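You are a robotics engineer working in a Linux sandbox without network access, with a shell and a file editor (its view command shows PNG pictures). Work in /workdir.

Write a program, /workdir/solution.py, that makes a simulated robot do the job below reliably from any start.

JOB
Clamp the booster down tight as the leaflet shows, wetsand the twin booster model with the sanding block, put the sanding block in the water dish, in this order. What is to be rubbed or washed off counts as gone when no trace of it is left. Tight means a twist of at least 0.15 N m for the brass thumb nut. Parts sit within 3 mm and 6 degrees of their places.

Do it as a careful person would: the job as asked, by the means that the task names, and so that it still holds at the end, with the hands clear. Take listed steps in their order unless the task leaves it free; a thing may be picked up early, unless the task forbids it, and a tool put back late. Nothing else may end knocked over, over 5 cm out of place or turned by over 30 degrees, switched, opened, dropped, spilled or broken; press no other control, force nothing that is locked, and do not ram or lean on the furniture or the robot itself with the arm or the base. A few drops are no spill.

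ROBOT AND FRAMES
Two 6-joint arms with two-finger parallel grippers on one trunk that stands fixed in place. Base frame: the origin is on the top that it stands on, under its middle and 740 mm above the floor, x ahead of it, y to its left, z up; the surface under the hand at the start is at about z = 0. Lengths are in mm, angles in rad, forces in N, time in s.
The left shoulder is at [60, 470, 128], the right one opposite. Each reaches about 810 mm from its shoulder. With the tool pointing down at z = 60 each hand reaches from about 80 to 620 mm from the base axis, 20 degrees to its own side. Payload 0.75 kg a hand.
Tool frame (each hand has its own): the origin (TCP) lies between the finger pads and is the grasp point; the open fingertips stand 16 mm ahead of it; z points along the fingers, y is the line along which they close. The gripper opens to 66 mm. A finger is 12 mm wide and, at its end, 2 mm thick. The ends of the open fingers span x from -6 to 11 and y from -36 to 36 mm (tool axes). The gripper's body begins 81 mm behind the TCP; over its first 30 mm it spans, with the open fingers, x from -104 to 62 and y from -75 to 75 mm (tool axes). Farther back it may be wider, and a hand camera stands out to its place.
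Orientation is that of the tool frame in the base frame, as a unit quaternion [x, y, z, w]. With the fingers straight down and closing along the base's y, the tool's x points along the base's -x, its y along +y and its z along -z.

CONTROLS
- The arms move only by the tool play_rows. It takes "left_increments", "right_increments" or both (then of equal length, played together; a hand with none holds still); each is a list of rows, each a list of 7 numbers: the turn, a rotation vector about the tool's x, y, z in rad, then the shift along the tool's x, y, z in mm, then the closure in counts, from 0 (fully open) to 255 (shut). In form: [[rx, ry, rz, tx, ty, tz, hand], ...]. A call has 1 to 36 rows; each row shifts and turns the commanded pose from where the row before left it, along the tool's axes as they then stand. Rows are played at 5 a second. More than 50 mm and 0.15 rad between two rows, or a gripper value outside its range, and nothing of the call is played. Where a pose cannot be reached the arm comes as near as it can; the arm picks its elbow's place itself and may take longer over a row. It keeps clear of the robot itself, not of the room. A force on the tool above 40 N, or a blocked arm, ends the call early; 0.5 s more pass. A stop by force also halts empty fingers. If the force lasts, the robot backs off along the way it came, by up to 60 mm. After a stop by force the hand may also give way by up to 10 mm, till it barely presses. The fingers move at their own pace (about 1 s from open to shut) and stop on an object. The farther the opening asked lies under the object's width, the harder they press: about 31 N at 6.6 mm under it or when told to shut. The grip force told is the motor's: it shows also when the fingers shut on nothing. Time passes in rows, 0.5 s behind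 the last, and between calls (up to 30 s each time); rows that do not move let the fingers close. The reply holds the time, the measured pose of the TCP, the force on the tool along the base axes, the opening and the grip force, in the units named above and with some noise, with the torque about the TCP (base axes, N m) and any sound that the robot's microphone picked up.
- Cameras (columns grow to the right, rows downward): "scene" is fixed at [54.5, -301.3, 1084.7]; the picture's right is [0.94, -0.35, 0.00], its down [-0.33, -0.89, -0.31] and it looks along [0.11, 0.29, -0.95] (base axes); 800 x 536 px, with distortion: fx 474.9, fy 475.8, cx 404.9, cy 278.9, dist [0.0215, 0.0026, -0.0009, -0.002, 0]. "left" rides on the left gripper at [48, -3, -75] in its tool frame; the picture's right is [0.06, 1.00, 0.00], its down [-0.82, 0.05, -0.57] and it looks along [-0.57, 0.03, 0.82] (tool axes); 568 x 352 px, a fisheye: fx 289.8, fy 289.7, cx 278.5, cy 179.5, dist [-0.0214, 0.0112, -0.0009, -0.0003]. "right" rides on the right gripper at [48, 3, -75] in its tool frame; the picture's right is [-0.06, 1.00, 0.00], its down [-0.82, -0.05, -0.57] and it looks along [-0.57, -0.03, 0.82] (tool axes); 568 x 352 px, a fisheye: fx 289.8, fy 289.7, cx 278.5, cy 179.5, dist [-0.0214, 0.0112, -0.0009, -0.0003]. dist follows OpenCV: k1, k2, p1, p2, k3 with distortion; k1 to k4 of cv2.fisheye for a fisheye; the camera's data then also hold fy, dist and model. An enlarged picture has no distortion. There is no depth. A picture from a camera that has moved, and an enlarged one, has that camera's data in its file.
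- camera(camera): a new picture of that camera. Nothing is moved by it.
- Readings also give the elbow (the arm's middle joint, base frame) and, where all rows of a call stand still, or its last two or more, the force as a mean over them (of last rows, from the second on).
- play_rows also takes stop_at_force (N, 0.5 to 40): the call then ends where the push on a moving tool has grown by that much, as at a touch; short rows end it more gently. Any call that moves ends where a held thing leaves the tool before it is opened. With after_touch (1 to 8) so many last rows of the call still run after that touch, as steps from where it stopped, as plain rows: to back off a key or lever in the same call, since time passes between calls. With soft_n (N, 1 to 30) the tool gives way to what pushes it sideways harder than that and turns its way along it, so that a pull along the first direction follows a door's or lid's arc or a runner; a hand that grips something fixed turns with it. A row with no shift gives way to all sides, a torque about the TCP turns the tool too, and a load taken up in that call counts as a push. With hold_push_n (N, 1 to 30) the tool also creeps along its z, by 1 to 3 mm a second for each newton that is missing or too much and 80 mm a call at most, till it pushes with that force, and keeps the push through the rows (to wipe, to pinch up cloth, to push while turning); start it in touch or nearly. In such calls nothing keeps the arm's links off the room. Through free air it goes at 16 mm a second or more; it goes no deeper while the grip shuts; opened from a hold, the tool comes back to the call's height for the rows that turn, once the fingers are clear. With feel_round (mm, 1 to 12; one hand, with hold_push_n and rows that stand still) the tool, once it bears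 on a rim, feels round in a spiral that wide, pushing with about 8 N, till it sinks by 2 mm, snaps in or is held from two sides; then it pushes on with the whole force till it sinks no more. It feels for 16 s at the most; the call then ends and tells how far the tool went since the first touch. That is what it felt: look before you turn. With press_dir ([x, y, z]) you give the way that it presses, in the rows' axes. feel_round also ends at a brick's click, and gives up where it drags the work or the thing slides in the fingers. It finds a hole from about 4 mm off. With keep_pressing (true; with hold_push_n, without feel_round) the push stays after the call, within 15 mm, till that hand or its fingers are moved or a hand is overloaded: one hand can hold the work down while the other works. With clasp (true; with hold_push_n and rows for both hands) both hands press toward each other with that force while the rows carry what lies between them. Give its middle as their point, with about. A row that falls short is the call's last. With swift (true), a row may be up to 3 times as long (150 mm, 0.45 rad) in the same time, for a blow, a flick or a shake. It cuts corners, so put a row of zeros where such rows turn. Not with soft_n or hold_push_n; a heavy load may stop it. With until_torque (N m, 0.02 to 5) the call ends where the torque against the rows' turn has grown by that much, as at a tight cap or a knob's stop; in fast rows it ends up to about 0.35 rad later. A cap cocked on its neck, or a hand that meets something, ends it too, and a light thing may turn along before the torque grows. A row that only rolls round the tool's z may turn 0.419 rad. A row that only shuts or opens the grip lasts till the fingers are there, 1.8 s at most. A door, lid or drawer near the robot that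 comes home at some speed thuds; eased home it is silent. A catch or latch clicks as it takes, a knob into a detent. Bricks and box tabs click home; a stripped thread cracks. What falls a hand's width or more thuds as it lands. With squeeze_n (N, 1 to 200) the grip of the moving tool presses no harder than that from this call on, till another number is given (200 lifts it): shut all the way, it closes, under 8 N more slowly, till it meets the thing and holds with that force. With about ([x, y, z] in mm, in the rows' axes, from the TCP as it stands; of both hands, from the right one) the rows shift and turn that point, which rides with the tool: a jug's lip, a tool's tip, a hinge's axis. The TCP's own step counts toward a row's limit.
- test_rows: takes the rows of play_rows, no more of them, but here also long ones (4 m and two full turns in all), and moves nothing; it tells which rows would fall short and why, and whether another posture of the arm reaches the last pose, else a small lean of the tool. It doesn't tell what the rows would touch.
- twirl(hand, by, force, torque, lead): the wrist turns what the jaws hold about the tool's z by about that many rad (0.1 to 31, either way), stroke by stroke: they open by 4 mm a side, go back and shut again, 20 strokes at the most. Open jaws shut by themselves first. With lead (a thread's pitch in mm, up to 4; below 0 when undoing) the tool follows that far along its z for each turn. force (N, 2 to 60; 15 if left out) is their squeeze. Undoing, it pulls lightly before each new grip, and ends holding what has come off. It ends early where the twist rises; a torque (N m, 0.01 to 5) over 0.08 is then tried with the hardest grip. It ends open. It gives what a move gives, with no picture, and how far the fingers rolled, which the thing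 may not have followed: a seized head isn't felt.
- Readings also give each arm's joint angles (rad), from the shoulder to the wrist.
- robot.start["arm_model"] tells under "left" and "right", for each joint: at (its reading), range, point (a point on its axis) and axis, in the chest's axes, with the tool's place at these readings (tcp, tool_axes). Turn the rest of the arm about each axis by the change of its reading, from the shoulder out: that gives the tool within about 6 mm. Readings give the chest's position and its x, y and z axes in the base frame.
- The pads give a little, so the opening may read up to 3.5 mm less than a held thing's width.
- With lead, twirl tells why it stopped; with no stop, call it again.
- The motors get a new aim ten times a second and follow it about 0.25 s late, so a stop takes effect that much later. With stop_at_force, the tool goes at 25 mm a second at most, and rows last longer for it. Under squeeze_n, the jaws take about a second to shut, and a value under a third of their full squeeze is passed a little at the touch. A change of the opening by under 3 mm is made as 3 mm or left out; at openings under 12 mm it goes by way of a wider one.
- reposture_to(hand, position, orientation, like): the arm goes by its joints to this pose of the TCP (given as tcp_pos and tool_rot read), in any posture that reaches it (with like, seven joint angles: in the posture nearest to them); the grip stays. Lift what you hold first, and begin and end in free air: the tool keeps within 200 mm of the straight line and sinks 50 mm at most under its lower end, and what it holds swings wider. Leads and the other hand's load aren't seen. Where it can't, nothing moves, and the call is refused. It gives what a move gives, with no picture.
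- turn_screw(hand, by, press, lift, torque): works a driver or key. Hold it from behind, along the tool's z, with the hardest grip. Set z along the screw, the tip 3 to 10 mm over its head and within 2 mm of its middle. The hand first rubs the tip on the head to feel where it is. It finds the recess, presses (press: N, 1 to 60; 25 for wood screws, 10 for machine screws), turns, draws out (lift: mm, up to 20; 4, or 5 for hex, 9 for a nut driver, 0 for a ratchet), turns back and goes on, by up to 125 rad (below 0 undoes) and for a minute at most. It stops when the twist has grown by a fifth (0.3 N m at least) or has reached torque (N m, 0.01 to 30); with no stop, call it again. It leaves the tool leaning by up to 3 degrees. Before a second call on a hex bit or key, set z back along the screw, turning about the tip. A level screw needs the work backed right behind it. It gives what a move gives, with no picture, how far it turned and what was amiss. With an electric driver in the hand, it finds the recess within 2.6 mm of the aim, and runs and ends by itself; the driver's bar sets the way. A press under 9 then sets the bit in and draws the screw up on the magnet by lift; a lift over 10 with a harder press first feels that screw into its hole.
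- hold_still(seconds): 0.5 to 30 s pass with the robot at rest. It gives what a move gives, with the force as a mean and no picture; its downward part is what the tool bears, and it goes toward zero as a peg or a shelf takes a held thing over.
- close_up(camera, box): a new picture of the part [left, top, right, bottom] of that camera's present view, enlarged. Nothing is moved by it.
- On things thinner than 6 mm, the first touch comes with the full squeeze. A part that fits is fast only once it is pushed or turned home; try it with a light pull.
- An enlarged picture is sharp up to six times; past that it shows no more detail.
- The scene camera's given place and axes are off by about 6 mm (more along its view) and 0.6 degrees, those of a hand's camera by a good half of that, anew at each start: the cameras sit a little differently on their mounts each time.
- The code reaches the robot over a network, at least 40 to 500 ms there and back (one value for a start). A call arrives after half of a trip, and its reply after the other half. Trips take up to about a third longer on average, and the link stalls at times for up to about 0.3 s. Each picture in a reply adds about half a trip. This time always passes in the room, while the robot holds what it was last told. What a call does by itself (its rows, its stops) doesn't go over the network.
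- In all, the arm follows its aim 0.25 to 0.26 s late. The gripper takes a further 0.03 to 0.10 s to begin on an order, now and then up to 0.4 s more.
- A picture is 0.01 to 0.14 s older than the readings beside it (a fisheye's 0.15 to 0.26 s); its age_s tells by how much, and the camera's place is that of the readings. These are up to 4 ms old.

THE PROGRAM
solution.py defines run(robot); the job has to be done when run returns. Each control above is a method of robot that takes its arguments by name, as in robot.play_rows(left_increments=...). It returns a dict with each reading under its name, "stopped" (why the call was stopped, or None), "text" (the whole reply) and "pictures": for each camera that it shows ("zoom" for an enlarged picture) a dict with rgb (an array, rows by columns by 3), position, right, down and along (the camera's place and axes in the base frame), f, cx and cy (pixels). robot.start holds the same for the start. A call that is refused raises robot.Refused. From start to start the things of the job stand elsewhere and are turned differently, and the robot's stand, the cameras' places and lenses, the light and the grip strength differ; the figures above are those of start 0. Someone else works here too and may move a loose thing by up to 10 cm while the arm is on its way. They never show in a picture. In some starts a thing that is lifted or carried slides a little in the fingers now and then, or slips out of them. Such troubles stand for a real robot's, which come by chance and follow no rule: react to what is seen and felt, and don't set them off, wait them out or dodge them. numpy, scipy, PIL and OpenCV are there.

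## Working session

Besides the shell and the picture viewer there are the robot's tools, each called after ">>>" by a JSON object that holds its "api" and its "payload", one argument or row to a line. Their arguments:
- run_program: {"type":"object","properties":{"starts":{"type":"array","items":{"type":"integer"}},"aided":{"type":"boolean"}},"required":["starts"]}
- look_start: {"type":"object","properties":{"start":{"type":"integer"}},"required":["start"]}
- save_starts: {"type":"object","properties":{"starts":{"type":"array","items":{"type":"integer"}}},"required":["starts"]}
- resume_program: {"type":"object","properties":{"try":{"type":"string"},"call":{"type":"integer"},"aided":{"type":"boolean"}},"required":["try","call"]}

Start 0 reads:
t: 0.0
left_tcp_pos: [358.9, 212.6, 223.8]
left_tool_rot: [0.002, 1.0, 0.005, -0.005]
left_force: [0.3, 0.3, -0.4]
left_wrist_torque: [0.02, -0.01, -0.02]
left_finger_gap: 65.9
left_grip_force: 0.1
left_joint angles: [0.71, 0.129, 0.0, 1.422, 0.0, 1.606, 0.707]
left_elbow: [134.3, 405.9, 418.2]
right_tcp_pos: [340.6, -90.6, 248.1]
right_tool_rot: [-0.003, 1.0, -0.005, -0.004]
right_force: [0.9, -0.8, 0.6]
right_wrist_torque: [0.0, 0.06, -0.02]
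right_finger_gap: 65.9
right_grip_force: 0.1
right_joint angles: [0.934, 0.452, 0.0, 0.864, 0.002, 1.841, 0.927]
right_elbow: [170.0, -322.1, 372.0]
chest position: [-0.1, 0.1, 128.0]
chest axes: [[1.0, 0.0004, 0.0], [-0.0004, 1.0, 0.0], [0.0, 0.0, 1.0]]
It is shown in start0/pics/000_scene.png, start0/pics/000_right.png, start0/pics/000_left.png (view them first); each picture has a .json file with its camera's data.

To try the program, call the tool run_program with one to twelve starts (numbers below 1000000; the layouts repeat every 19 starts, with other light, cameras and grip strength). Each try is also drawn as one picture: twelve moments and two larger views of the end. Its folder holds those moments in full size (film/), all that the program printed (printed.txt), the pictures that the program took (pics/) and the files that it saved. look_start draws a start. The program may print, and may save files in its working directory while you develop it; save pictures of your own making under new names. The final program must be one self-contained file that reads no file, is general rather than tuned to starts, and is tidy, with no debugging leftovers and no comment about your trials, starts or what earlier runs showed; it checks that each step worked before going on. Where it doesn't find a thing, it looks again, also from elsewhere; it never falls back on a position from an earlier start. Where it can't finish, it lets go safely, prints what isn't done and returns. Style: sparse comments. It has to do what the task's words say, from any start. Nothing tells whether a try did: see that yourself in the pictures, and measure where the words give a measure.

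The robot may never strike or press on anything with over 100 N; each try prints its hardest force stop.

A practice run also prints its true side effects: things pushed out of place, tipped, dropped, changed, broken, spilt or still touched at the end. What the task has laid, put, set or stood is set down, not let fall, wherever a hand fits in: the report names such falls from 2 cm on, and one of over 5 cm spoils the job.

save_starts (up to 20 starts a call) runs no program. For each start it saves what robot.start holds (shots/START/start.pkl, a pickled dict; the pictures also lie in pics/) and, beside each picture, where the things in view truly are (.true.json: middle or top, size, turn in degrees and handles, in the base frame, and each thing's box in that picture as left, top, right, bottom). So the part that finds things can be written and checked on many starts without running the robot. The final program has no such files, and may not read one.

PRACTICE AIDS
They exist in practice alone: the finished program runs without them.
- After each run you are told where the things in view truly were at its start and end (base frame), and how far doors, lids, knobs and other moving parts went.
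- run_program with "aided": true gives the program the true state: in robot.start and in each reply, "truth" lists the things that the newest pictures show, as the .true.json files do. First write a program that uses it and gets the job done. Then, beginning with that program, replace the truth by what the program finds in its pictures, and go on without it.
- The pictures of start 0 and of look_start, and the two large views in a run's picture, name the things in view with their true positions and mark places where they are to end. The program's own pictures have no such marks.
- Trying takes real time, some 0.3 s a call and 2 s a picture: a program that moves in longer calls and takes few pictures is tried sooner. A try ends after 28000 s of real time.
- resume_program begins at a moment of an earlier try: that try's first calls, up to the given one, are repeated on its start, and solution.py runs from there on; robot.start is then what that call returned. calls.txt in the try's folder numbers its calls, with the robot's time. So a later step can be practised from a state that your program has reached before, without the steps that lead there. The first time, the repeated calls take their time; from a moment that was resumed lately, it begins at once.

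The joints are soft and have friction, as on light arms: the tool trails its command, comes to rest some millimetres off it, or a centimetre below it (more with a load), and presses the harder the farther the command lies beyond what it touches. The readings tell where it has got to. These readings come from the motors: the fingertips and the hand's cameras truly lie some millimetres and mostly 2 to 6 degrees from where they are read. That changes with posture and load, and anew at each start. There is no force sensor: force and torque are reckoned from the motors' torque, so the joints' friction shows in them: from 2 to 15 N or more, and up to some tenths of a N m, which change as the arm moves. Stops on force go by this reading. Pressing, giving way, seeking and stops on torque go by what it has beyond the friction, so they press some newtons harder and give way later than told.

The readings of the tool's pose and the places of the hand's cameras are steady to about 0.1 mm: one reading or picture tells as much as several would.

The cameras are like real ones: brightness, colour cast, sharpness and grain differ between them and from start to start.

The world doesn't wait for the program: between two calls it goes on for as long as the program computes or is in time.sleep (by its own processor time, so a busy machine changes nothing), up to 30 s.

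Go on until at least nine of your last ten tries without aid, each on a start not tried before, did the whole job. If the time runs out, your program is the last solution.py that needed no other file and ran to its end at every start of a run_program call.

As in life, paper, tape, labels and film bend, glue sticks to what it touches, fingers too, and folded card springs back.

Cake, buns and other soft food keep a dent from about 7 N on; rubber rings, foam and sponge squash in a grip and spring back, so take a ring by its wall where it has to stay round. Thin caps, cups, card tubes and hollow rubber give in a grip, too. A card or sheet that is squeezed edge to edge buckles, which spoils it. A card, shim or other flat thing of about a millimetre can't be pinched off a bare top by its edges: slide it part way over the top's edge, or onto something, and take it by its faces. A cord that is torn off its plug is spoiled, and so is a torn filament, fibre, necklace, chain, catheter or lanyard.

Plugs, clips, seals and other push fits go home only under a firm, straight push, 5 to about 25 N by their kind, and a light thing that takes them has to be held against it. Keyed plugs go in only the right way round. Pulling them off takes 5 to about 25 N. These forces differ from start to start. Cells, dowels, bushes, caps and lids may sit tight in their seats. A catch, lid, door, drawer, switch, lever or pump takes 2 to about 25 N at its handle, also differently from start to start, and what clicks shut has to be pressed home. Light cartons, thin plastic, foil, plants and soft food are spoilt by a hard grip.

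```bash
cd /workdir; ls -laR . | head -50; cat start0/pics/*.json; nproc; free -g; python3 -V
```

```text
.:
total 16
drwxr-xr-x  4 agent agent 4096 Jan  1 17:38 .
drwxr-xr-x 22 root  root  4096 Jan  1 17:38 ..
drwxr-xr-x  2 agent agent 4096 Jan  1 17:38 pics
drwxr-xr-x  3 agent agent 4096 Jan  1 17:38 start0

./pics:
total 8
drwxr-xr-x 2 agent agent 4096 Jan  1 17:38 .
drwxr-xr-x 4 agent agent 4096 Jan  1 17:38 ..

./start0:
total 12
drwxr-xr-x 3 agent agent 4096 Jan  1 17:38 .
drwxr-xr-x 4 agent agent 4096 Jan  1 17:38 ..
drwxr-xr-x 2 agent agent 4096 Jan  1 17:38 pics

./start0/pics:
total 1208
drwxr-xr-x 2 agent agent   4096 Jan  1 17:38 .
drwxr-xr-x 3 agent agent   4096 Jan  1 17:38 ..
-rw-r--r-- 1 agent agent    273 Jan  1  1970 000_left.json
-rw-r--r-- 1 agent agent 322230 Jan  1  1970 000_left.png
-rw-r--r-- 1 agent agent    275 Jan  1  1970 000_right.json
-rw-r--r-- 1 agent agent 310875 Jan  1  1970 000_right.png
-rw-r--r-- 1 agent agent    273 Jan  1  1970 000_scene.json
-rw-r--r-- 1 agent agent 577668 Jan  1  1970 000_scene.png
{"position": [311.2, 209.3, 299.0], "right": [-0.0555, 0.9984, 0.0109], "down": [0.8239, 0.0397, 0.5652], "along": [0.5639, 0.0403, -0.8248], "f": 289.8, "cx": 278.5, "cy": 179.5, "fy": 289.7, "dist": [-0.0214, 0.0112, -0.0009, -0.0003], "model": "fisheye", "age_s": 0.211}{"position": [293.1, -86.8, 323.0], "right": [0.0535, 0.9985, -0.0114], "down": [0.8226, -0.0375, 0.5674], "along": [0.5662, -0.0398, -0.8233], "f": 289.8, "cx": 278.5, "cy": 179.5, "fy": 289.7, "dist": [-0.0214, 0.0112, -0.0009, -0.0003], "model": "fisheye", "age_s": 0.193}{"position": [54.5, -301.3, 1084.7], "right": [0.9383, -0.3457, 0.0], "down": [-0.3283, -0.891, -0.3137], "along": [0.1084, 0.2943, -0.9495], "f": 474.9, "cx": 404.9, "cy": 278.9, "fy": 475.8, "dist":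 [0.0215, 0.0026, -0.0009, -0.002, 0], "model": "radial", "age_s": 0.073}2
               total        used        free      shared  buff/cache   available
Mem:               3           0           3           0           0           3
Swap:              0           0           0
Python 3.13.15
```

View /workdir/start0/pics/000_scene.png

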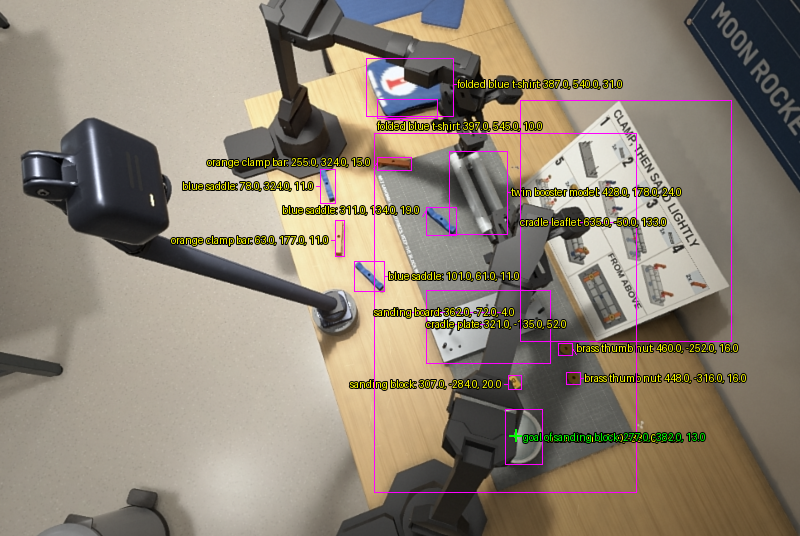

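View /workdir/start0/pics/000_right.png

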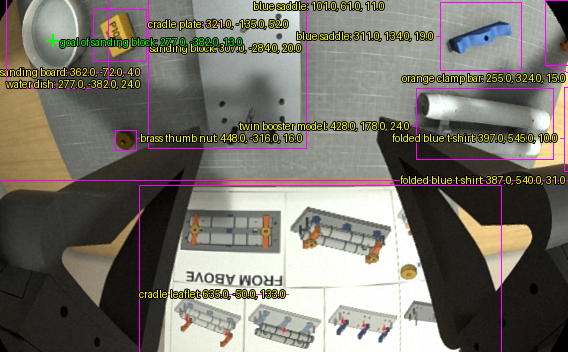

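View /workdir/start0/pics/000_left.png

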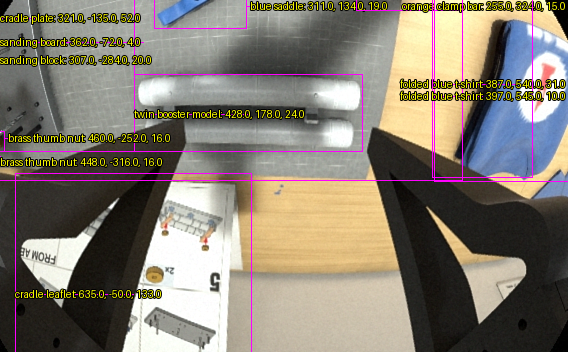

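>>> {"api": "save_starts", "payload": {
  "starts": [0,1,2,3,4,5,6,7,8,9,10,11,12,13,14,15,16,17,18]
}}

```text
shots/0: start.pkl, pics/000_scene.true.json, pics/000_right.true.json, pics/000_left.true.json
shots/1: start.pkl, pics/000_scene.true.json, pics/000_right.true.json, pics/000_left.true.json
shots/2: start.pkl, pics/000_scene.true.json, pics/000_right.true.json, pics/000_left.true.json
shots/3: start.pkl, pics/000_scene.true.json, pics/000_right.true.json, pics/000_left.true.json
shots/4: start.pkl, pics/000_scene.true.json, pics/000_right.true.json, pics/000_left.true.json
shots/5: start.pkl, pics/000_scene.true.json, pics/000_right.true.json, pics/000_left.true.json
shots/6: start.pkl, pics/000_scene.true.json, pics/000_right.true.json, pics/000_left.true.json
shots/7: start.pkl, pics/000_scene.true.json, pics/000_right.true.json, pics/000_left.true.json
shots/8: start.pkl, pics/000_scene.true.json, pics/000_right.true.json, pics/000_left.true.json
shots/9: start.pkl, pics/000_scene.true.json, pics/000_right.true.json, pics/000_left.true.json
shots/10: start.pkl, pics/000_scene.true.json, pics/000_right.true.json, pics/000_left.true.json
shots/11: start.pkl, pics/000_scene.true.json, pics/000_right.true.json, pics/000_left.true.json
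shots/12: start.pkl, pics/000_scene.true.json, pics/000_right.true.json, pics/000_left.true.json
shots/13: start.pkl, pics/000_scene.true.json, pics/000_right.true.json, pics/000_left.true.json
shots/14: start.pkl, pics/000_scene.true.json, pics/000_right.true.json, pics/000_left.true.json
shots/15: start.pkl, pics/000_scene.true.json, pics/000_right.true.json, pics/000_left.true.json
shots/16: start.pkl, pics/000_scene.true.json, pics/000_right.true.json, pics/000_left.true.json
shots/17: start.pkl, pics/000_scene.true.json, pics/000_right.true.json, pics/000_left.true.json
shots/18: start.pkl, pics/000_scene.true.json, pics/000_right.true.json, pics/000_left.true.json
```

```bash
cd /workdir; ls -R shots | head -40; cat shots/0/pics/*scene*.true.json
```

```text
shots:
0
1
10
11
12
13
14
15
16
17
18
2
3
4
5
6
7
8
9

shots/0:
pics
start.pkl

shots/0/pics:
000_left.json
000_left.png
000_left.true.json
000_right.json
000_right.png
000_right.true.json
000_scene.json
000_scene.png
000_scene.true.json

shots/1:
pics
start.pkl

{"time_s": 0.0, "things": [{"name": "cradle plate", "centre": [321.0, -135.0, 52.0], "size": [260.0, 110.0, 88.0], "yaw": 0.0, "tilt": 0, "foot_top_z": [8.0, 96.0], "box": [426, 290, 550, 363]}, {"name": "twin booster model", "centre": [428.0, 178.0, 24.0], "size": [222.0, 75.0, 33.0], "yaw": -90.0, "tilt": 0, "foot_top_z": [8.0, 41.0], "box": [449, 151, 507, 234]}, {"name": "blue saddle", "centre": [311.0, 134.0, 19.0], "size": [14.0, 84.0, 21.0], "yaw": -153.0, "tilt": 0, "foot_top_z": [8.0, 29.0], "box": [426, 207, 456, 235]}, {"name": "blue saddle", "centre": [101.0, 61.0, 11.0], "size": [14.0, 84.0, 21.0], "yaw": -155.0, "tilt": 0, "foot_top_z": [0.0, 21.0], "box": [354, 261, 384, 291]}, {"name": "blue saddle", "centre": [78.0, 324.0, 11.0], "size":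 [14.0, 84.0, 21.0], "yaw": 179.0, "tilt": 0, "foot_top_z": [0.0, 21.0], "box": [320, 169, 335, 203]}, {"name": "orange clamp bar", "centre": [63.0, 177.0, 11.0], "size": [14.0, 84.0, 22.0], "yaw": -20.0, "tilt": 0, "foot_top_z": [0.0, 22.0], "box": [335, 220, 344, 256]}, {"name": "orange clamp bar", "centre": [255.0, 324.0, 15.0], "size": [14.0, 84.0, 22.0], "yaw": 60.0, "tilt": 6, "foot_top_z": [0.0, 30.0], "box": [377, 157, 411, 170]}, {"name": "brass thumb nut", "centre": [460.0, -252.0, 16.0], "size": [26.0, 26.0, 15.0], "yaw": -102.0, "tilt": 0, "foot_top_z": [8.0, 23.0], "box": [558, 343, 572, 355]}, {"name": "brass thumb nut", "centre": [448.0, -316.0, 16.0], "size": [26.0, 26.0, 15.0], "yaw": 110.0, "tilt": 0, "foot_top_z": [8.0, 23.0], "box": [566, 372, 580, 384]}, {"name": "sanding block", "centre": [307.0, -284.0, 20.0], "size": [44.0, 28.0, 24.0], "yaw": 13.0, "tilt": 0, "foot_top_z": [8.0, 32.0], "box": [508, 375, 521, 389]}, {"name": "wet dish", "top": [277.0, -382.0, 13.0], "size": [70.0, 70.0], "yaw": -90.0}, {"name": "sanding board", "centre": [362.0, -72.0, 4.0], "size": [800.0, 320.0, 8.0], "yaw": -90.0, "tilt": 0, "foot_top_z": [0.0, 8.0], "box": [374, 133, 636, 492]}, {"name": "cradle leaflet", "centre": [635.0, -50.0, 133.0], "size": [420.0, 193.0, 265.0], "yaw": -90.0, "tilt": 0, "foot_top_z": [0.0, 265.0], "box": [520, 100, 731, 341]}, {"name": "water dish", "centre": [277.0, -382.0, 24.0], "size": [108.0, 105.0, 32.0], "yaw": -90.0, "tilt": 0, "foot_top_z": [8.0, 41.0], "box": [505, 409, 542, 464]}, {"name": "folded blue t-shirt", "centre": [387.0, 540.0, 31.0], "size": [189.0, 229.0, 21.0], "yaw": -89.0, "tilt": 0, "foot_top_z": [21.0, 42.0], "box": [366, 58, 453, 116]}, {"name": "folded blue t-shirt", "centre": [397.0, 545.0, 10.0], "size": [189.0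, 229.0, 21.0], "yaw": -91.0, "tilt": 0, "foot_top_z": [-2.0, 22.0], "box": [377, 99, 437, 118]}]}
```

```bash
cd /workdir; cat > show.py <<'E'
import pickle,sys,json
import numpy as np
s=pickle.load(open('shots/0/start.pkl','rb'))
def d(x,ind=0):
    if isinstance(x,dict):
        for k,v in x.items():
            if isinstance(v,dict): print(' '*ind+str(k)+':'); d(v,ind+2)
            elif isinstance(v,np.ndarray) and v.size>20: print(' '*ind+str(k),v.shape)
            else: print(' '*ind+str(k),v)
d(s)
E
python3 show.py
python3 - <<'E'
import json
for i in range(19):
    t=json.load(open(f'/workdir/shots/{i}/pics/000_scene.true.json'))
    print('---',i)
    print('; '.join(f"{x['name'].replace('brass thumb ','').replace('orange clamp ','').replace('blue ','').replace('twin ','').replace(' model','')} {[int(v) for v in x.get('centre',x.get('top'))]} {int(x['yaw'])}" + (f" t{x['tilt']}" if x.get('tilt') else '') for x in t['things'] if x['name']!='wet dish'))
E
```

```text
stopped None
text t: 0.0
left_tcp_pos: [358.9, 212.6, 223.8]
left_tool_rot: [0.002, 1.0, 0.005, -0.005]
left_force: [0.3, 0.3, -0.4]
left_wrist_torque: [0.02, -0.01, -0.02]
left_finger_gap: 65.9
left_grip_force: 0.1
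left_joint angles: [0.71, 0.129, 0.0, 1.422, 0.0, 1.606, 0.707]
left_elbow: [134.3, 405.9, 418.2]
right_tcp_pos: [340.6, -90.6, 248.1]
right_tool_rot: [-0.003, 1.0, -0.005, -0.004]
right_force: [0.9, -0.8, 0.6]
right_wrist_torque: [0.0, 0.06, -0.02]
right_finger_gap: 65.9
right_grip_force: 0.1
right_joint angles: [0.934, 0.452, 0.0, 0.864, 0.002, 1.841, 0.927]
right_elbow: [170.0, -322.1, 372.0]
chest position: [-0.1, 0.1, 128.0]
chest axes: [[1.0, 0.0004, 0.0], [-0.0004, 1.0, 0.0], [0.0, 0.0, 1.0]]
t 0.0
left_tcp_pos [358.9, 212.6, 223.8]
left_tool_rot [0.002, 1.0, 0.005, -0.005]
left_force [0.3, 0.3, -0.4]
left_wrist_torque [0.02, -0.01, -0.02]
left_finger_gap 65.9
left_grip_force 0.1
left_joint angles [0.71, 0.129, 0.0, 1.422, 0.0, 1.606, 0.707]
left_elbow [134.3, 405.9, 418.2]
right_tcp_pos [340.6, -90.6, 248.1]
right_tool_rot [-0.003, 1.0, -0.005, -0.004]
right_force [0.9, -0.8, 0.6]
right_wrist_torque [0.0, 0.06, -0.02]
right_finger_gap 65.9
right_grip_force 0.1
right_joint angles [0.934, 0.452, 0.0, 0.864, 0.002, 1.841, 0.927]
right_elbow [170.0, -322.1, 372.0]
chest position [-0.1, 0.1, 128.0]
chest axes [[1.0, 0.0004, 0.0], [-0.0004, 1.0, 0.0], [0.0, 0.0, 1.0]]
pictures:
  scene:
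    position [  54.5 -301.3 1084.7]
    right [ 0.9383 -0.3457  0.    ]
    down [-0.3283 -0.891  -0.3137]
    along [ 0.1084  0.2943 -0.9495]
    f 474.9
    cx 404.9
    cy 278.9
    fy 475.8
    dist [ 0.0215  0.0026 -0.0009 -0.002   0.    ]
    model radial
    age_s 0.073
    rgb (536, 800, 3)
  right:
    position [293.1 -86.8 323. ]
    right [ 0.0535  0.9985 -0.0114]
    down [ 0.8226 -0.0375  0.5674]
    along [ 0.5662 -0.0398 -0.8233]
    f 289.8
    cx 278.5
    cy 179.5
    fy 289.7
    dist [-0.0214  0.0112 -0.0009 -0.0003]
    model fisheye
    age_s 0.193
    rgb (352, 568, 3)
  left:
    position [311.2 209.3 299. ]
    right [-0.0555  0.9984  0.0109]
    down [0.8239 0.0397 0.5652]
    along [ 0.5639  0.0403 -0.8248]
    f 289.8
    cx 278.5
    cy 179.5
    fy 289.7
    dist [-0.0214  0.0112 -0.0009 -0.0003]
    model fisheye
    age_s 0.211
    rgb (352, 568, 3)
arm_model:
  left:
    at [0.71105, 0.12881, 0.0, 1.42297, 0.0, 1.60553, 0.70616]
    range [[-3.05433, 3.05433], [-1.81514, 1.22173], [0.0, 0.0], [0.03491, 3.10669], [-3.05433, 3.05433], [-1.8326, 2.19911], [-3.05433, 3.05433]]
    point [[60.0, 470.0, -48.0], [60.0, 470.0, 0.0], [60.0, 470.0, 0.0], [133.9, 406.3, 289.9], [285.5, 275.8, 293.7], [361.2, 210.6, 295.7], [360.0, 211.6, 190.9]]
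    axis [[0.0, 0.0, -1.0], [0.6526, 0.7577, 0.0], [0.0, 0.0, 0.0], [0.6526, 0.7577, 0.0], [-0.7576, 0.6525, -0.0192], [0.6526, 0.7577, 0.0], [0.0118, -0.0101, 0.9999]]
    slides [False, False, False, False, False, False, False]
    tcp [358.9, 212.6, 95.9]
    tool_axes [[-0.9999, 0.004, 0.011], [0.0041, 0.9999, 0.0101], [-0.011, 0.0101, -0.9999]]
  right:
    at [0.93323, 0.45152, 0.0, 0.86359, 0.00105, 1.8408, 0.92607]
    range [[-3.05433, 3.05433], [-1.81514, 1.22173], [0.0, 0.0], [0.03491, 3.10669], [-3.05433, 3.05433], [-1.8326, 2.19911], [-3.05433, 3.05433]]
    point [[60.0, -470.0, -48.0], [60.0, -470.0, 0.0], [60.0, -470.0, 0.0], [169.8, -321.7, 244.0], [285.0, -166.2, 294.5], [342.6, -88.5, 319.8], [341.6, -89.6, 215.1]]
    axis [[0.0, 0.0, 1.0], [-0.8036, 0.5952, 0.0], [0.0, 0.0, 0.0], [-0.8036, 0.5952, 0.0], [0.5759, 0.7775, 0.2528], [-0.8037, 0.595, 0.0011], [-0.0095, -0.011, -0.9999]]
    slides [False, False, False, False, False, False, False]
    tcp [340.8, -90.7, 120.1]
    tool_axes [[-0.9999, -0.0067, 0.0088], [-0.0068, 0.9999, -0.0109], [-0.0087, -0.011, -0.9999]]
--- 0
cradle plate [321, -135, 52] 0; booster [428, 178, 24] -90; saddle [311, 134, 19] -153; saddle [101, 61, 11] -155; saddle [78, 324, 11] 179; bar [63, 177, 11] -20; bar [255, 324, 15] 60 t6; nut [460, -252, 16] -102; nut [448, -316, 16] 110; sanding block [307, -284, 20] 13; sanding board [362, -72, 4] -90; cradle leaflet [635, -50, 133] -90; water dish [277, -382, 24] -90; folded t-shirt [387, 540, 31] -89; folded t-shirt [397, 545, 10] -91
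--- 1
cradle plate [275, -152, 51] 1 t1; booster [425, 200, 24] -90; saddle [242, 98, 19] -47; saddle [265, 174, 19] -89; saddle [272, 239, 19] -153; bar [155, 215, 11] -32; bar [243, 351, 15] 36 t6; nut [487, 4, 16] -114; nut [425, -386, 16] -151; sanding block [120, -261, 12] 139; sanding board [360, -50, 4] -90; water dish [260, -376, 24] -22; cradle leaflet [635, -50, 133] -90
--- 2
cradle plate [260, 0, 52] -90; booster [375, 250, 24] -90; saddle [135, 103, 16] 141 t10; saddle [71, -88, 11] -15; saddle [137, 244, 16] -33 t12; bar [72, 233, 11] 0; bar [233, 419, 7] 81 t90; nut [407, 19, 16] -141; nut [357, -373, 16] 31; sanding block [126, -190, 16] 165 t11; sanding board [310, 0, 4] -90; cradle leaflet [586, -104, 133] -90; water dish [196, -303, 24] -177
--- 3
cradle plate [313, -120, 52] -172; booster [425, 100, 24] -90; saddle [321, 40, 19] -99; saddle [265, 74, 19] -89; saddle [113, 125, 11] 101; bar [265, 174, 19] -90; bar [265, 224, 19] -91; nut [508, -148, 16] 119; nut [474, -474, 16] -113; sanding block [182, -282, 17] 65 t24; sanding board [360, -150, 4] -90; water dish [284, -408, 24] -135; cradle leaflet [635, -150, 133] -90; folded t-shirt [387, 440, 31] -89; folded t-shirt [397, 445, 10] -91
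--- 4
cradle plate [250, -13, 52] -157; booster [375, 250, 24] -90; saddle [61, 147, 11] 140; saddle [252, 161, 19] 83; saddle [215, 274, 19] -90; bar [244, 327, 19] -113; bar [195, 383, 19] 82; nut [429, -70, 16] 28; nut [418, -313, 16] 33; sanding block [137, -207, 17] -73 t15; water dish [211, -312, 24] -15; sanding board [310, 0, 4] -90; folded t-shirt [337, 590, 31] -89; cradle leaflet [589, -9, 133] -90; folded t-shirt [347, 594, 10] -91
--- 5
cradle plate [294, -62, 52] -90; booster [411, 187, 24] -90; saddle [218, 162, 19] 87; saddle [190, 53, 19] 48; saddle [267, 256, 19] -129; bar [168, 248, 15] 97 t6; bar [64, 246, 11] 75; nut [423, -181, 16] -106; nut [406, -423, 16] -50; sanding block [236, -361, 20] -17; sanding board [344, -62, 4] -90; water dish [125, -276, 16] -29; cradle leaflet [636, -97, 133] -93
--- 6
cradle plate [281, -225, 51] -171 t1; booster [425, 100, 24] -90; saddle [316, 83, 19] 131; saddle [117, -54, 11] 175; saddle [142, 180, 11] 151; bar [288, 207, 19] -143; bar [180, 245, 15] -89 t6; nut [469, -208, 16] 69; nut [487, -438, 16] -52; sanding block [70, -287, 12] 52; sanding board [360, -150, 4] -90; water dish [275, -460, 24] -90; cradle leaflet [637, -169, 133] -88; folded t-shirt [387, 440, 31] -89
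--- 7
cradle plate [310, -150, 52] -90; booster [425, 100, 24] -90; saddle [330, 40, 19] 39; saddle [197, -47, 18] -118 t11; saddle [208, 87, 19] 53; bar [209, 158, 15] 116 t6; bar [232, 243, 15] -33 t6; nut [507, -119, 16] -86; nut [363, -455, 16] -4; sanding block [311, -380, 20] -129; sanding board [360, -150, 4] -90; water dish [158, -295, 20] -95 t5; cradle leaflet [641, -199, 133] -90; folded t-shirt [387, 440, 31] -89; folded t-shirt [397, 445, 10] -91
--- 8
cradle plate [316, -88, 52] 21; booster [425, 200, 24] -90; saddle [127, 55, 11] 105; saddle [311, 86, 19] -180; saddle [194, 218, 18] -101 t10; bar [293, 362, 15] 138 t6; bar [105, 277, 11] 180; nut [444, -257, 16] -14; nut [420, -419, 16] 67; sanding block [217, -253, 20] -107; sanding board [360, -50, 4] -90; water dish [308, -370, 24] -13; cradle leaflet [635, -50, 133] -90
--- 9
cradle plate [317, -89, 52] 151; booster [425, 200, 24] -90; saddle [119, 130, 11] -24; saddle [315, 175, 19] 101; saddle [289, 341, 19] 93; bar [185, 218, 15] 160 t6; bar [199, 323, 15] 37 t6; nut [440, -264, 16] -71; nut [373, -365, 16] -24; sanding block [137, -261, 12] 23; sanding board [360, -50, 4] -90; water dish [254, -364, 24] -76; cradle leaflet [635, -69, 133] -89; folded t-shirt [387, 540, 31] -89; folded t-shirt [397, 545, 10] -91
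--- 10
cradle plate [271, -73, 52] 27; booster [420, 210, 24] -91; saddle [296, 121, 19] -68; saddle [311, 186, 19] -110; saddle [168, 198, 11] -157; bar [177, 338, 15] -81 t6; bar [61, 241, 11] -65; nut [458, -167, 16] 132; nut [349, -391, 16] -13; sanding block [274, -231, 20] -30; sanding board [350, -39, 4] -91; water dish [260, -347, 24] -91; cradle leaflet [642, -39, 133] -89; folded t-shirt [387, 540, 31] -89
--- 11
cradle plate [308, -132, 52] -90; booster [421, 119, 24] -90; saddle [292, 42, 19] -91; saddle [162, -16, 15] -67 t6; saddle [184, 102, 17] 70 t9; bar [170, 226, 15] 143 t6; bar [289, 238, 19] 120; nut [488, -230, 16] 103; nut [459, -455, 16] -97; sanding block [319, -319, 20] -4; sanding board [358, -132, 4] -90; water dish [100, -243, 16] -147; cradle leaflet [643, -175, 133] -90; folded t-shirt [387, 440, 31] -89; folded t-shirt [397, 445, 10] -91
--- 12
cradle plate [274, -123, 51] 168 t1; booster [425, 200, 24] -90; saddle [324, 42, 19] -100; saddle [136, 120, 11] -151; saddle [297, 305, 19] -72; bar [228, 342, 15] 2 t6; bar [44, 231, 11] -149; nut [457, -104, 16] -19; nut [417, -379, 16] 78; sanding block [325, -245, 20] -175; sanding board [360, -50, 4] -90; water dish [256, -368, 24] -173; cradle leaflet [635, -50, 133] -90; folded t-shirt [387, 540, 31] -89; folded t-shirt [397, 544, 10] -91
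--- 13
cradle plate [310, 0, 52] -90; booster [425, 250, 24] -90; saddle [173, -108, 15] -101 t7; saddle [91, 170, 11] 87; saddle [265, 274, 19] -90; bar [137, 266, 11] 128; bar [265, 342, 19] 118; nut [442, -109, 16] 141; nut [400, -368, 16] -55; sanding block [191, 96, 18] -49 t15; sanding board [360, 0, 4] -90; water dish [238, -262, 24] 140; cradle leaflet [642, 1, 133] -91; folded t-shirt [387, 590, 31] -89; folded t-shirt [397, 595, 10] -91
--- 14
cradle plate [269, -61, 52] -149; booster [425, 200, 24] -90; saddle [277, 109, 19] 90; saddle [265, 174, 19] -89; saddle [265, 224, 19] -90; bar [122, 219, 11] -100; bar [234, 300, 19] -124; nut [348, -215, 16] 173; nut [400, -394, 16] 26; sanding block [316, -265, 20] 159; sanding board [360, -50, 4] -90; cradle leaflet [634, -70, 133] -90; water dish [216, -325, 24] 84; folded t-shirt [387, 540, 31] -89; folded t-shirt [397, 545, 10] -91
--- 15
cradle plate [296, -70, 52] -90; booster [425, 200, 24] -90; saddle [166, 77, 15] 72 t6; saddle [309, 207, 19] 169; saddle [148, 229, 11] -95; bar [213, 281, 15] -102 t6; bar [176, 347, 11] 121; nut [429, -29, 16] -1; nut [438, -322, 16] -7; sanding block [185, -164, 17] -33 t12; sanding board [360, -50, 4] -90; water dish [166, -295, 21] 163 t6; cradle leaflet [643, 13, 133] -91; folded t-shirt [387, 540, 31] -89
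--- 16
cradle plate [288, -71, 51] 167 t1; booster [425, 200, 24] -90; saddle [87, 129, 11] -134; saddle [274, 165, 19] 90; saddle [255, 272, 19] 73; bar [156, 203, 11] -86; bar [281, 363, 15] -159 t6; nut [499, -203, 16] 3; nut [461, -362, 16] 179; sanding block [177, 69, 16] 145 t10; sanding board [360, -50, 4] -90; water dish [275, -360, 24] -90; cradle leaflet [640, -62, 133] -91; folded t-shirt [387, 540, 31] -89
--- 17
cradle plate [310, -50, 52] -90; booster [425, 200, 24] -90; saddle [100, 73, 11] 124; saddle [265, 174, 19] -89; saddle [189, 355, 11] -25; bar [156, 193, 11] -48; bar [296, 301, 19] 41; nut [483, -207, 16] -84; nut [438, -385, 16] -176; sanding block [269, -257, 20] 106; sanding board [360, -50, 4] -90; cradle leaflet [641, -28, 133] -91; water dish [165, -256, 21] 177 t6; folded t-shirt [387, 540, 31] -89; folded t-shirt [397, 545, 10] -91
--- 18
cradle plate [310, -50, 52] -90; booster [425, 200, 24] -90; saddle [303, 336, 19] -168; saddle [265, 174, 19] -89; saddle [265, 224, 19] -90; bar [265, 274, 19] -90; bar [171, 283, 15] 128 t6; nut [344, -229, 16] 115; nut [487, -332, 16] -100; sanding block [269, -378, 20] 72; sanding board [360, -50, 4] -90; water dish [82, -163, 16] 21; cradle leaflet [643, 1, 133] -90
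```

```bash
cd /workdir; mkdir -p v; python3 - <<'E'
from PIL import Image
for k,ids in enumerate([range(0,4),range(4,8),range(8,12),range(12,16),range(16,19)]):
    im=Image.new('RGB',(1600,1072))
    for j,i in enumerate(ids):
        im.paste(Image.open(f'shots/{i}/pics/000_scene.png'),((j%2)*800,(j//2)*536))
    im.save(f'v/scenes{k}.png')
E
```

```text
(no output)
```

View /workdir/v/scenes0.png

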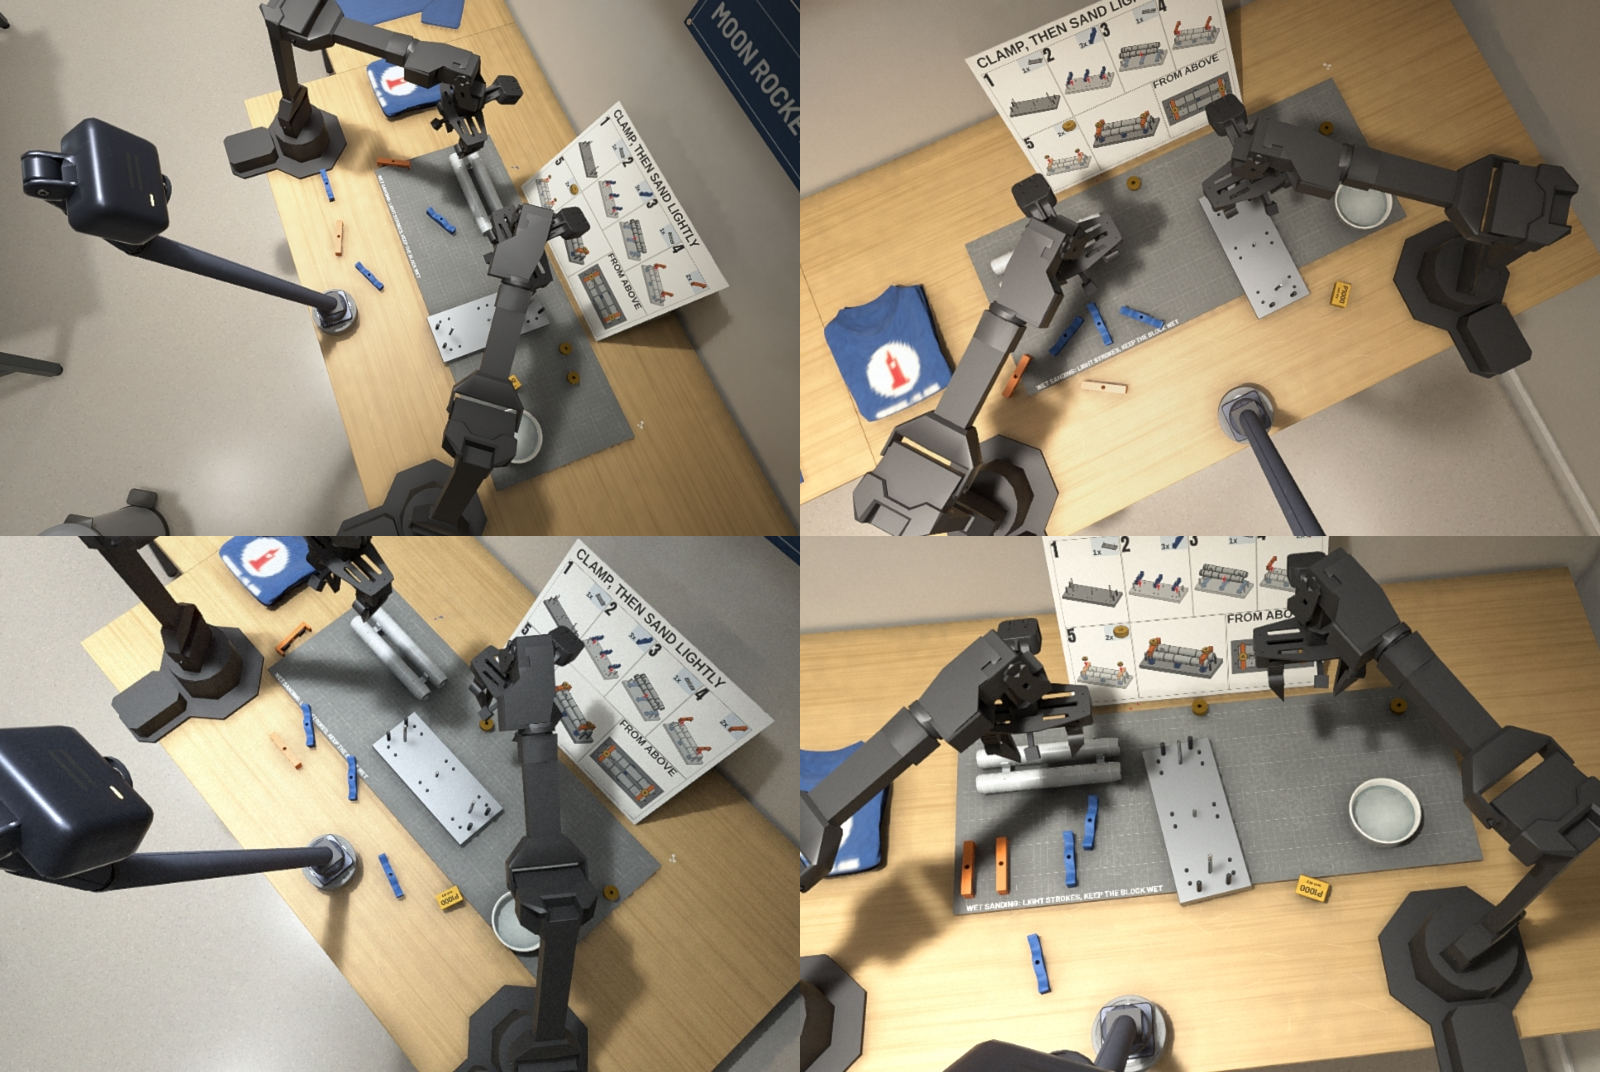

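```bash
cd /workdir; cat > solution.py <<'E'
import numpy as np, cv2, pickle
from scipy.spatial.transform import Rotation as Rot
from PIL import Image

def proj(pic,P):
    d=np.array(P,float)-pic['position']
    x,y,z=d@pic['right'],d@pic['down'],d@pic['along']
    return pic['cx']+pic['f']*x/z, pic['cy']+pic['f']*y/z

def run(robot):
    s=robot.start
    print(s.keys())
    print(s['truth'])
    rows=[[0,0,0,0,0,0,0]]
    r=robot.play_rows(left_increments=[[0,0,0,5,25,-5,0]]*10,right_increments=[[0,0,0,0,-35,-5,0]]*10)
    print(r['text'])
    print(r.keys(), r['pictures'].keys())
    r=robot.camera(camera='scene')
    pic=r['pictures']['scene']
    T={}
    for t in s['truth']['things'] if isinstance(s['truth'],dict) and 'things' in s['truth'] else s['truth']:
        if t['name'] in ('cradle leaflet',):
            l,tp,rr,b=t['box']
            r=robot.close_up(camera='scene',box=[l,max(tp,0),rr,b])
            for i in range(3):
              for j in range(2):
                w=(rr-l)/3;h=(b-tp)/2
                r=robot.close_up(camera='scene',box=[int(l+w*i-10),int(max(tp+h*j-10,0)),int(l+w*(i+1)+10),int(tp+h*(j+1)+10)])
        elif 'box' in t and 'shirt' not in t['name'] and 'board' not in t['name']:
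            l,tp,rr,b=t['box']
            r=robot.close_up(camera='scene',box=[l-10,tp-10,rr+10,b+10])
            z=r['pictures']['zoom']
            print(t['name'],{k:(v if k!='rgb' else v.shape) for k,v in z.items()})
E
```

```text
(no output)
```

>>> {"api": "run_program", "payload": {
  "starts": [1],
  "aided": true
}}

```text
start 1: the program crashed; ended at 3 s after 2 calls; force stops 0; side effects: none; picture: runs/002_start1/film.png
truly, at the start (base frame, mm): cradle plate middle [275.0, -152.0, 51.0], turned 1.0 degrees; twin booster model middle [425.0, 200.0, 24.0], turned -90.0 degrees; blue saddle middle [242.0, 98.0, 19.0], turned -47.0 degrees; blue saddle middle [265.0, 174.0, 19.0], turned -89.0 degrees; blue saddle middle [272.0, 239.0, 19.0], turned -153.0 degrees; orange clamp bar middle [155.0, 215.0, 11.0], turned -32.0 degrees; orange clamp bar middle [243.0, 351.0, 15.0], turned 36.0 degrees; brass thumb nut middle [487.0, 4.0, 16.0], turned -114.0 degrees; brass thumb nut middle [425.0, -386.0, 16.0], turned -151.0 degrees; sanding block middle [120.0, -261.0, 12.0], turned 139.0 degrees; wet dish top [260.0, -376.0, 13.0], turned -22.0 degrees; sanding board middle [360.0, -50.0, 4.0], turned -90.0 degrees; water dish middle [260.0, -376.0, 24.0], turned -22.0 degrees; cradle leaflet middle [635.0, -50.0, 133.0], turned -90.0 degrees
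truly, at the end (base frame, mm): cradle plate middle [275.0, -152.0, 51.0], turned 1.0 degrees; twin booster model middle [425.0, 200.0, 24.0], turned -90.0 degrees; blue saddle middle [242.0, 98.0, 19.0], turned -47.0 degrees; blue saddle middle [265.0, 174.0, 19.0], turned -89.0 degrees; blue saddle middle [272.0, 239.0, 19.0], turned -153.0 degrees; orange clamp bar middle [155.0, 215.0, 11.0], turned -32.0 degrees; orange clamp bar middle [243.0, 351.0, 15.0], turned 36.0 degrees; brass thumb nut middle [487.0, 4.0, 16.0], turned -114.0 degrees; brass thumb nut middle [425.0, -386.0, 16.0], turned -151.0 degrees; sanding block middle [120.0, -261.0, 12.0], turned 139.0 degrees; wet dish top [260.0, -376.0, 13.0], turned -22.0 degrees; water dish middle [260.0, -376.0, 24.0], turned -22.0 degrees; folded blue t-shirt middle [387.0, 540.0, 31.0], turned -89.0 degrees; folded blue t-shirt middle [397.0, 544.0, 10.0], turned -91.0 degrees
: 0, 'foot_top_z': [8.0, 23.0]}, {'name': 'brass thumb nut', 'centre': [425.0, -386.0, 16.0], 'size': [26.0, 26.0, 15.0], 'yaw': -151.0, 'tilt': 0, 'foot_top_z': [8.0, 23.0]}, {'name': 'sanding block', 'centre': [120.0, -261.0, 12.0], 'size': [44.0, 28.0, 24.0], 'yaw': 139.0, 'tilt': 0, 'foot_top_z': [0.0, 24.0]}, {'name': 'wet dish', 'top': [260.0, -376.0, 13.0], 'size': [70.0, 70.0], 'yaw': -22.0}, {'name': 'sanding board', 'centre': [360.0, -50.0, 4.0], 'size': [800.0, 320.0, 8.0], 'yaw': -90.0, 'tilt': 0, 'foot_top_z': [0.0, 8.0]}, {'name': 'water dish', 'centre': [260.0, -376.0, 24.0], 'size': [108.0, 105.0, 32.0], 'yaw': -22.0, 'tilt': 0, 'foot_top_z': [8.0, 41.0]}, {'name': 'cradle leaflet', 'centre': [635.0, -50.0, 133.0], 'size': [420.0, 193.0, 265.0], 'yaw': -90.0, 'tilt': 0, 'foot_top_z': [0.0, 265.0]}]
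t: 2.6
left_tcp_pos: [279.7, 380.6, 276.3]
left_tool_rot: [0.002, 1.0, 0.0, -0.004]
left_force: [4.5, -1.5, 1.4]
left_wrist_torque: [-0.06, -0.09, 0.01]
left_finger_gap: 66.0
left_grip_force: 0.0
left_joint angles: [0.384, -0.384, 0.0, 1.796, 0.003, 1.738, 0.379]
left_elbow: [7.0, 490.9, 428.0]
right_tcp_pos: [319.7, -501.5, 275.4]
right_tool_rot: [-0.001, 1.0, 0.0, -0.008]
right_force: [-2.3, 1.1, -3.6]
right_wrist_torque: [-0.03, -0.15, -0.03]
right_finger_gap: 66.0
right_grip_force: 0.1
right_joint angles: [-0.12, -0.3, 0.0, 1.728, -0.002, 1.731, -0.124]
right_elbow: [28.0, -465.8, 431.9]
left joints allow a turn about the tool's z of: [3.316, -2.618]
right joints allow a turn about the tool's z of: [3.142, -2.793]
chest position: [-0.1, -0.1, 128.2]
chest axes: [[1.0, 0.0, 0.0], [0.0, 1.0, 0.0], [0.0, 0.0, 1.0]]
dict_keys(['stopped', 'text', 't', 'left_tcp_pos', 'left_tool_rot', 'left_force', 'left_wrist_torque', 'left_finger_gap', 'left_grip_force', 'left_joint angles', 'left_elbow', 'right_tcp_pos', 'right_tool_rot', 'right_force', 'right_wrist_torque', 'right_finger_gap', 'right_grip_force', 'right_joint angles', 'right_elbow', "left joints allow a turn about the tool's z of", "right joints allow a turn about the tool's z of", 'chest position', 'chest axes', 'truth', 'pictures']) dict_keys([])
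Traceback (most recent call last):
  File "solution.py", line 23, in run
    l,tp,rr,b=t['box']
              ~^^^^^^^
KeyError: 'box'
```

```bash
cd /workdir; cat > solution.py <<'E'
import numpy as np, cv2, pickle

def proj(pic,P):
    d=np.array(P,float)-pic['position']
    x,y,z=d@pic['right'],d@pic['down'],d@pic['along']
    return pic['cx']+pic['f']*x/z, pic['cy']+pic['f']*y/z

def run(robot):
    s=robot.start
    r=robot.play_rows(left_increments=[[0,0,0,5,25,-5,0]]*10,right_increments=[[0,0,0,0,-35,-5,0]]*10)
    r=robot.camera(camera='scene')
    pic=r['pictures']['scene']
    for t in r['truth']:
        if 'centre' not in t: continue
        u,v=proj(pic,t['centre'])
        if t['name'] in ('cradle leaflet',):
            for yy in (140,47,-47,-140):
              for (dx,zz) in ((45,200),(-45,66)):
                u,v=proj(pic,[t['centre'][0]+dx,t['centre'][1]+yy,zz])
                r=robot.close_up(camera='scene',box=[int(u-60),int(max(0,v-55)),int(u+60),int(v+55)])
        elif 'shirt' not in t['name'] and 'board' not in t['name']:
            h=max(t['size'])/2*0.55+8
            r=robot.close_up(camera='scene',box=[int(u-h),int(v-h),int(u+h),int(v+h)])
            z=r['pictures']['zoom']
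            print(t['name'],{k:(v if k!='rgb' else v.shape) for k,v in z.items()})
E
```

```text
(no output)
```

>>> {"api": "run_program", "payload": {
  "starts": [1],
  "aided": true
}}

```text
start 1: the program ran to its end; ended at 4 s after 13 calls; force stops 0; side effects: none; picture: runs/003_start1/film.png
truly, at the start (base frame, mm): cradle plate middle [275.0, -152.0, 51.0], turned 1.0 degrees; twin booster model middle [425.0, 200.0, 24.0], turned -90.0 degrees; blue saddle middle [242.0, 98.0, 19.0], turned -47.0 degrees; blue saddle middle [265.0, 174.0, 19.0], turned -89.0 degrees; blue saddle middle [272.0, 239.0, 19.0], turned -153.0 degrees; orange clamp bar middle [155.0, 215.0, 11.0], turned -32.0 degrees; orange clamp bar middle [243.0, 351.0, 15.0], turned 36.0 degrees; brass thumb nut middle [487.0, 4.0, 16.0], turned -114.0 degrees; brass thumb nut middle [425.0, -386.0, 16.0], turned -151.0 degrees; sanding block middle [120.0, -261.0, 12.0], turned 139.0 degrees; wet dish top [260.0, -376.0, 13.0], turned -22.0 degrees; sanding board middle [360.0, -50.0, 4.0], turned -90.0 degrees; water dish middle [260.0, -376.0, 24.0], turned -22.0 degrees; cradle leaflet middle [635.0, -50.0, 133.0], turned -90.0 degrees
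truly, at the end (base frame, mm): cradle plate middle [275.0, -152.0, 51.0], turned 1.0 degrees; twin booster model middle [425.0, 200.0, 24.0], turned -90.0 degrees; blue saddle middle [242.0, 98.0, 19.0], turned -47.0 degrees; blue saddle middle [265.0, 174.0, 19.0], turned -89.0 degrees; blue saddle middle [272.0, 239.0, 19.0], turned -153.0 degrees; orange clamp bar middle [155.0, 215.0, 11.0], turned -32.0 degrees; orange clamp bar middle [243.0, 351.0, 15.0], turned 36.0 degrees; brass thumb nut middle [487.0, 4.0, 16.0], turned -114.0 degrees; brass thumb nut middle [425.0, -386.0, 16.0], turned -151.0 degrees; sanding block middle [120.0, -261.0, 12.0], turned 139.0 degrees; wet dish top [260.0, -376.0, 13.0], turned -22.0 degrees; water dish middle [260.0, -376.0, 24.0], turned -22.0 degrees; folded blue t-shirt middle [387.0, 540.0, 31.0], turned -89.0 degrees; folded blue t-shirt middle [397.0, 544.0, 10.0], turned -91.0 degrees
46.1, 'age_s': 0.109, 'rgb': (538, 800, 3)}
blue saddle {'position': array([ 111.9,   17.3, 1075.3]), 'right': array([-0.4335, -0.9012,  0.    ]), 'down': array([-0.8902,  0.4282, -0.1557]), 'along': array([ 0.1403, -0.0675, -0.9878]), 'f': 4844.9, 'cx': 997.3, 'cy': -104.7, 'age_s': 0.099, 'rgb': (538, 800, 3)}
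blue saddle {'position': array([ 111.9,   17.3, 1075.3]), 'right': array([-0.4335, -0.9012,  0.    ]), 'down': array([-0.8902,  0.4282, -0.1557]), 'along': array([ 0.1403, -0.0675, -0.9878]), 'f': 4851.3, 'cx': 1357.4, 'cy': -165.9, 'age_s': 0.122, 'rgb': (538, 800, 3)}
blue saddle {'position': array([ 111.9,   17.3, 1075.3]), 'right': array([-0.4335, -0.9012,  0.    ]), 'down': array([-0.8902,  0.4282, -0.1557]), 'along': array([ 0.1403, -0.0675, -0.9878]), 'f': 4774.8, 'cx': 1622.8, 'cy': -256.5, 'age_s': 0.101, 'rgb': (538, 800, 3)}
orange clamp bar {'position': array([ 111.9,   17.3, 1075.3]), 'right': array([-0.4335, -0.9012,  0.    ]), 'down': array([-0.8902,  0.4282, -0.1557]), 'along': array([ 0.1403, -0.0675, -0.9878]), 'f': 4851.3, 'cx': 1317.6, 'cy': -711.4, 'age_s': 0.091, 'rgb': (538, 800, 3)}
orange clamp bar {'position': array([ 111.9,   17.3, 1075.3]), 'right': array([-0.4335, -0.9012,  0.    ]), 'down': array([-0.8902,  0.4282, -0.1557]), 'along': array([ 0.1403, -0.0675, -0.9878]), 'f': 4857.8, 'cx': 2061.6, 'cy': -615.3, 'age_s': 0.114, 'rgb': (538, 800, 3)}
brass thumb nut {'position': array([ 111.9,   17.3, 1075.3]), 'right': array([-0.4335, -0.9012,  0.    ]), 'down': array([-0.8902,  0.4282, -0.1557]), 'along': array([ 0.1403, -0.0675, -0.9878]), 'f': 8651.5, 'cx': 1589.7, 'cy': 1642.1, 'age_s': 0.093, 'rgb': (538, 800, 3)}
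brass thumb nut {'position': array([ 111.9,   17.3, 1075.3]), 'right': array([-0.4335, -0.9012,  0.    ]), 'down': array([-0.8902,  0.4282, -0.1557]), 'along': array([ 0.1403, -0.0675, -0.9878]), 'f': 8651.5, 'cx': -1351.8, 'cy': 2482.5, 'age_s': 0.116, 'rgb': (538, 800, 3)}
sanding block {'position': array([ 111.9,   17.3, 1075.3]), 'right': array([-0.4335, -0.9012,  0.    ]), 'down': array([-0.8902,  0.4282, -0.1557]), 'along': array([ 0.1403, -0.0675, -0.9878]), 'f': 7507.5, 'cx': -1323.9, 'cy': -1.2, 'age_s': 0.106, 'rgb': (538, 800, 3)}
water dish {'position': array([ 111.9,   17.3, 1075.3]), 'right': array([-0.4335, -0.9012,  0.    ]), 'down': array([-0.8902,  0.4282, -0.1557]), 'along': array([ 0.1403, -0.0675, -0.9878]), 'f': 4010.6, 'cx': -667.6, 'cy': 773.1, 'age_s': 0.119, 'rgb': (538, 800, 3)}
```

```bash
cd /workdir; ls runs/003_start1 runs/003_start1/pics; cat runs/003_start1/calls.txt; cat > mont.py <<'E'
import sys
from PIL import Image, ImageDraw
def mont(files,out,cols=3,w=533):
    ims=[Image.open(f).convert('RGB') for f in files]
    ims=[im.resize((w,int(im.height*w/im.width)),Image.LANCZOS) for im in ims]
    h=max(i.height for i in ims)
    rows=(len(ims)+cols-1)//cols
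    M=Image.new('RGB',(w*cols,h*rows))
    for k,im in enumerate(ims):
        ImageDraw.Draw(im).text((3,3),files[k].split('/')[-1],fill=(255,0,0))
        M.paste(im,((k%cols)*w,(k//cols)*h))
    M.save(out)
if __name__=='__main__':
    mont(sys.argv[4:],sys.argv[1],int(sys.argv[2]),int(sys.argv[3]))
E
python3 mont.py v/a.png 3 533 runs/003_start1/pics/*zoom*.png
```

```text
runs/003_start1:
calls.txt
film
film.png
pics
printed.txt
solution.py

runs/003_start1/pics:
000_left.json
000_left.png
000_right.json
000_right.png
000_scene.json
000_scene.png
002_scene.json
002_scene.png
003_zoom.json
003_zoom.png
004_zoom.json
004_zoom.png
005_zoom.json
005_zoom.png
006_zoom.json
006_zoom.png
007_zoom.json
007_zoom.png
008_zoom.json
008_zoom.png
009_zoom.json
009_zoom.png
010_zoom.json
010_zoom.png
011_zoom.json
011_zoom.png
012_zoom.json
012_zoom.png
013_zoom.json
013_zoom.png
1 2.6 s play_rows
2 2.6 s camera
3 2.7 s close_up
4 2.8 s close_up
5 2.9 s close_up
6 3.0 s close_up
7 3.0 s close_up
8 3.1 s close_up
9 3.2 s close_up
10 3.3 s close_up
11 3.4 s close_up
12 3.5 s close_up
13 3.6 s close_up
```

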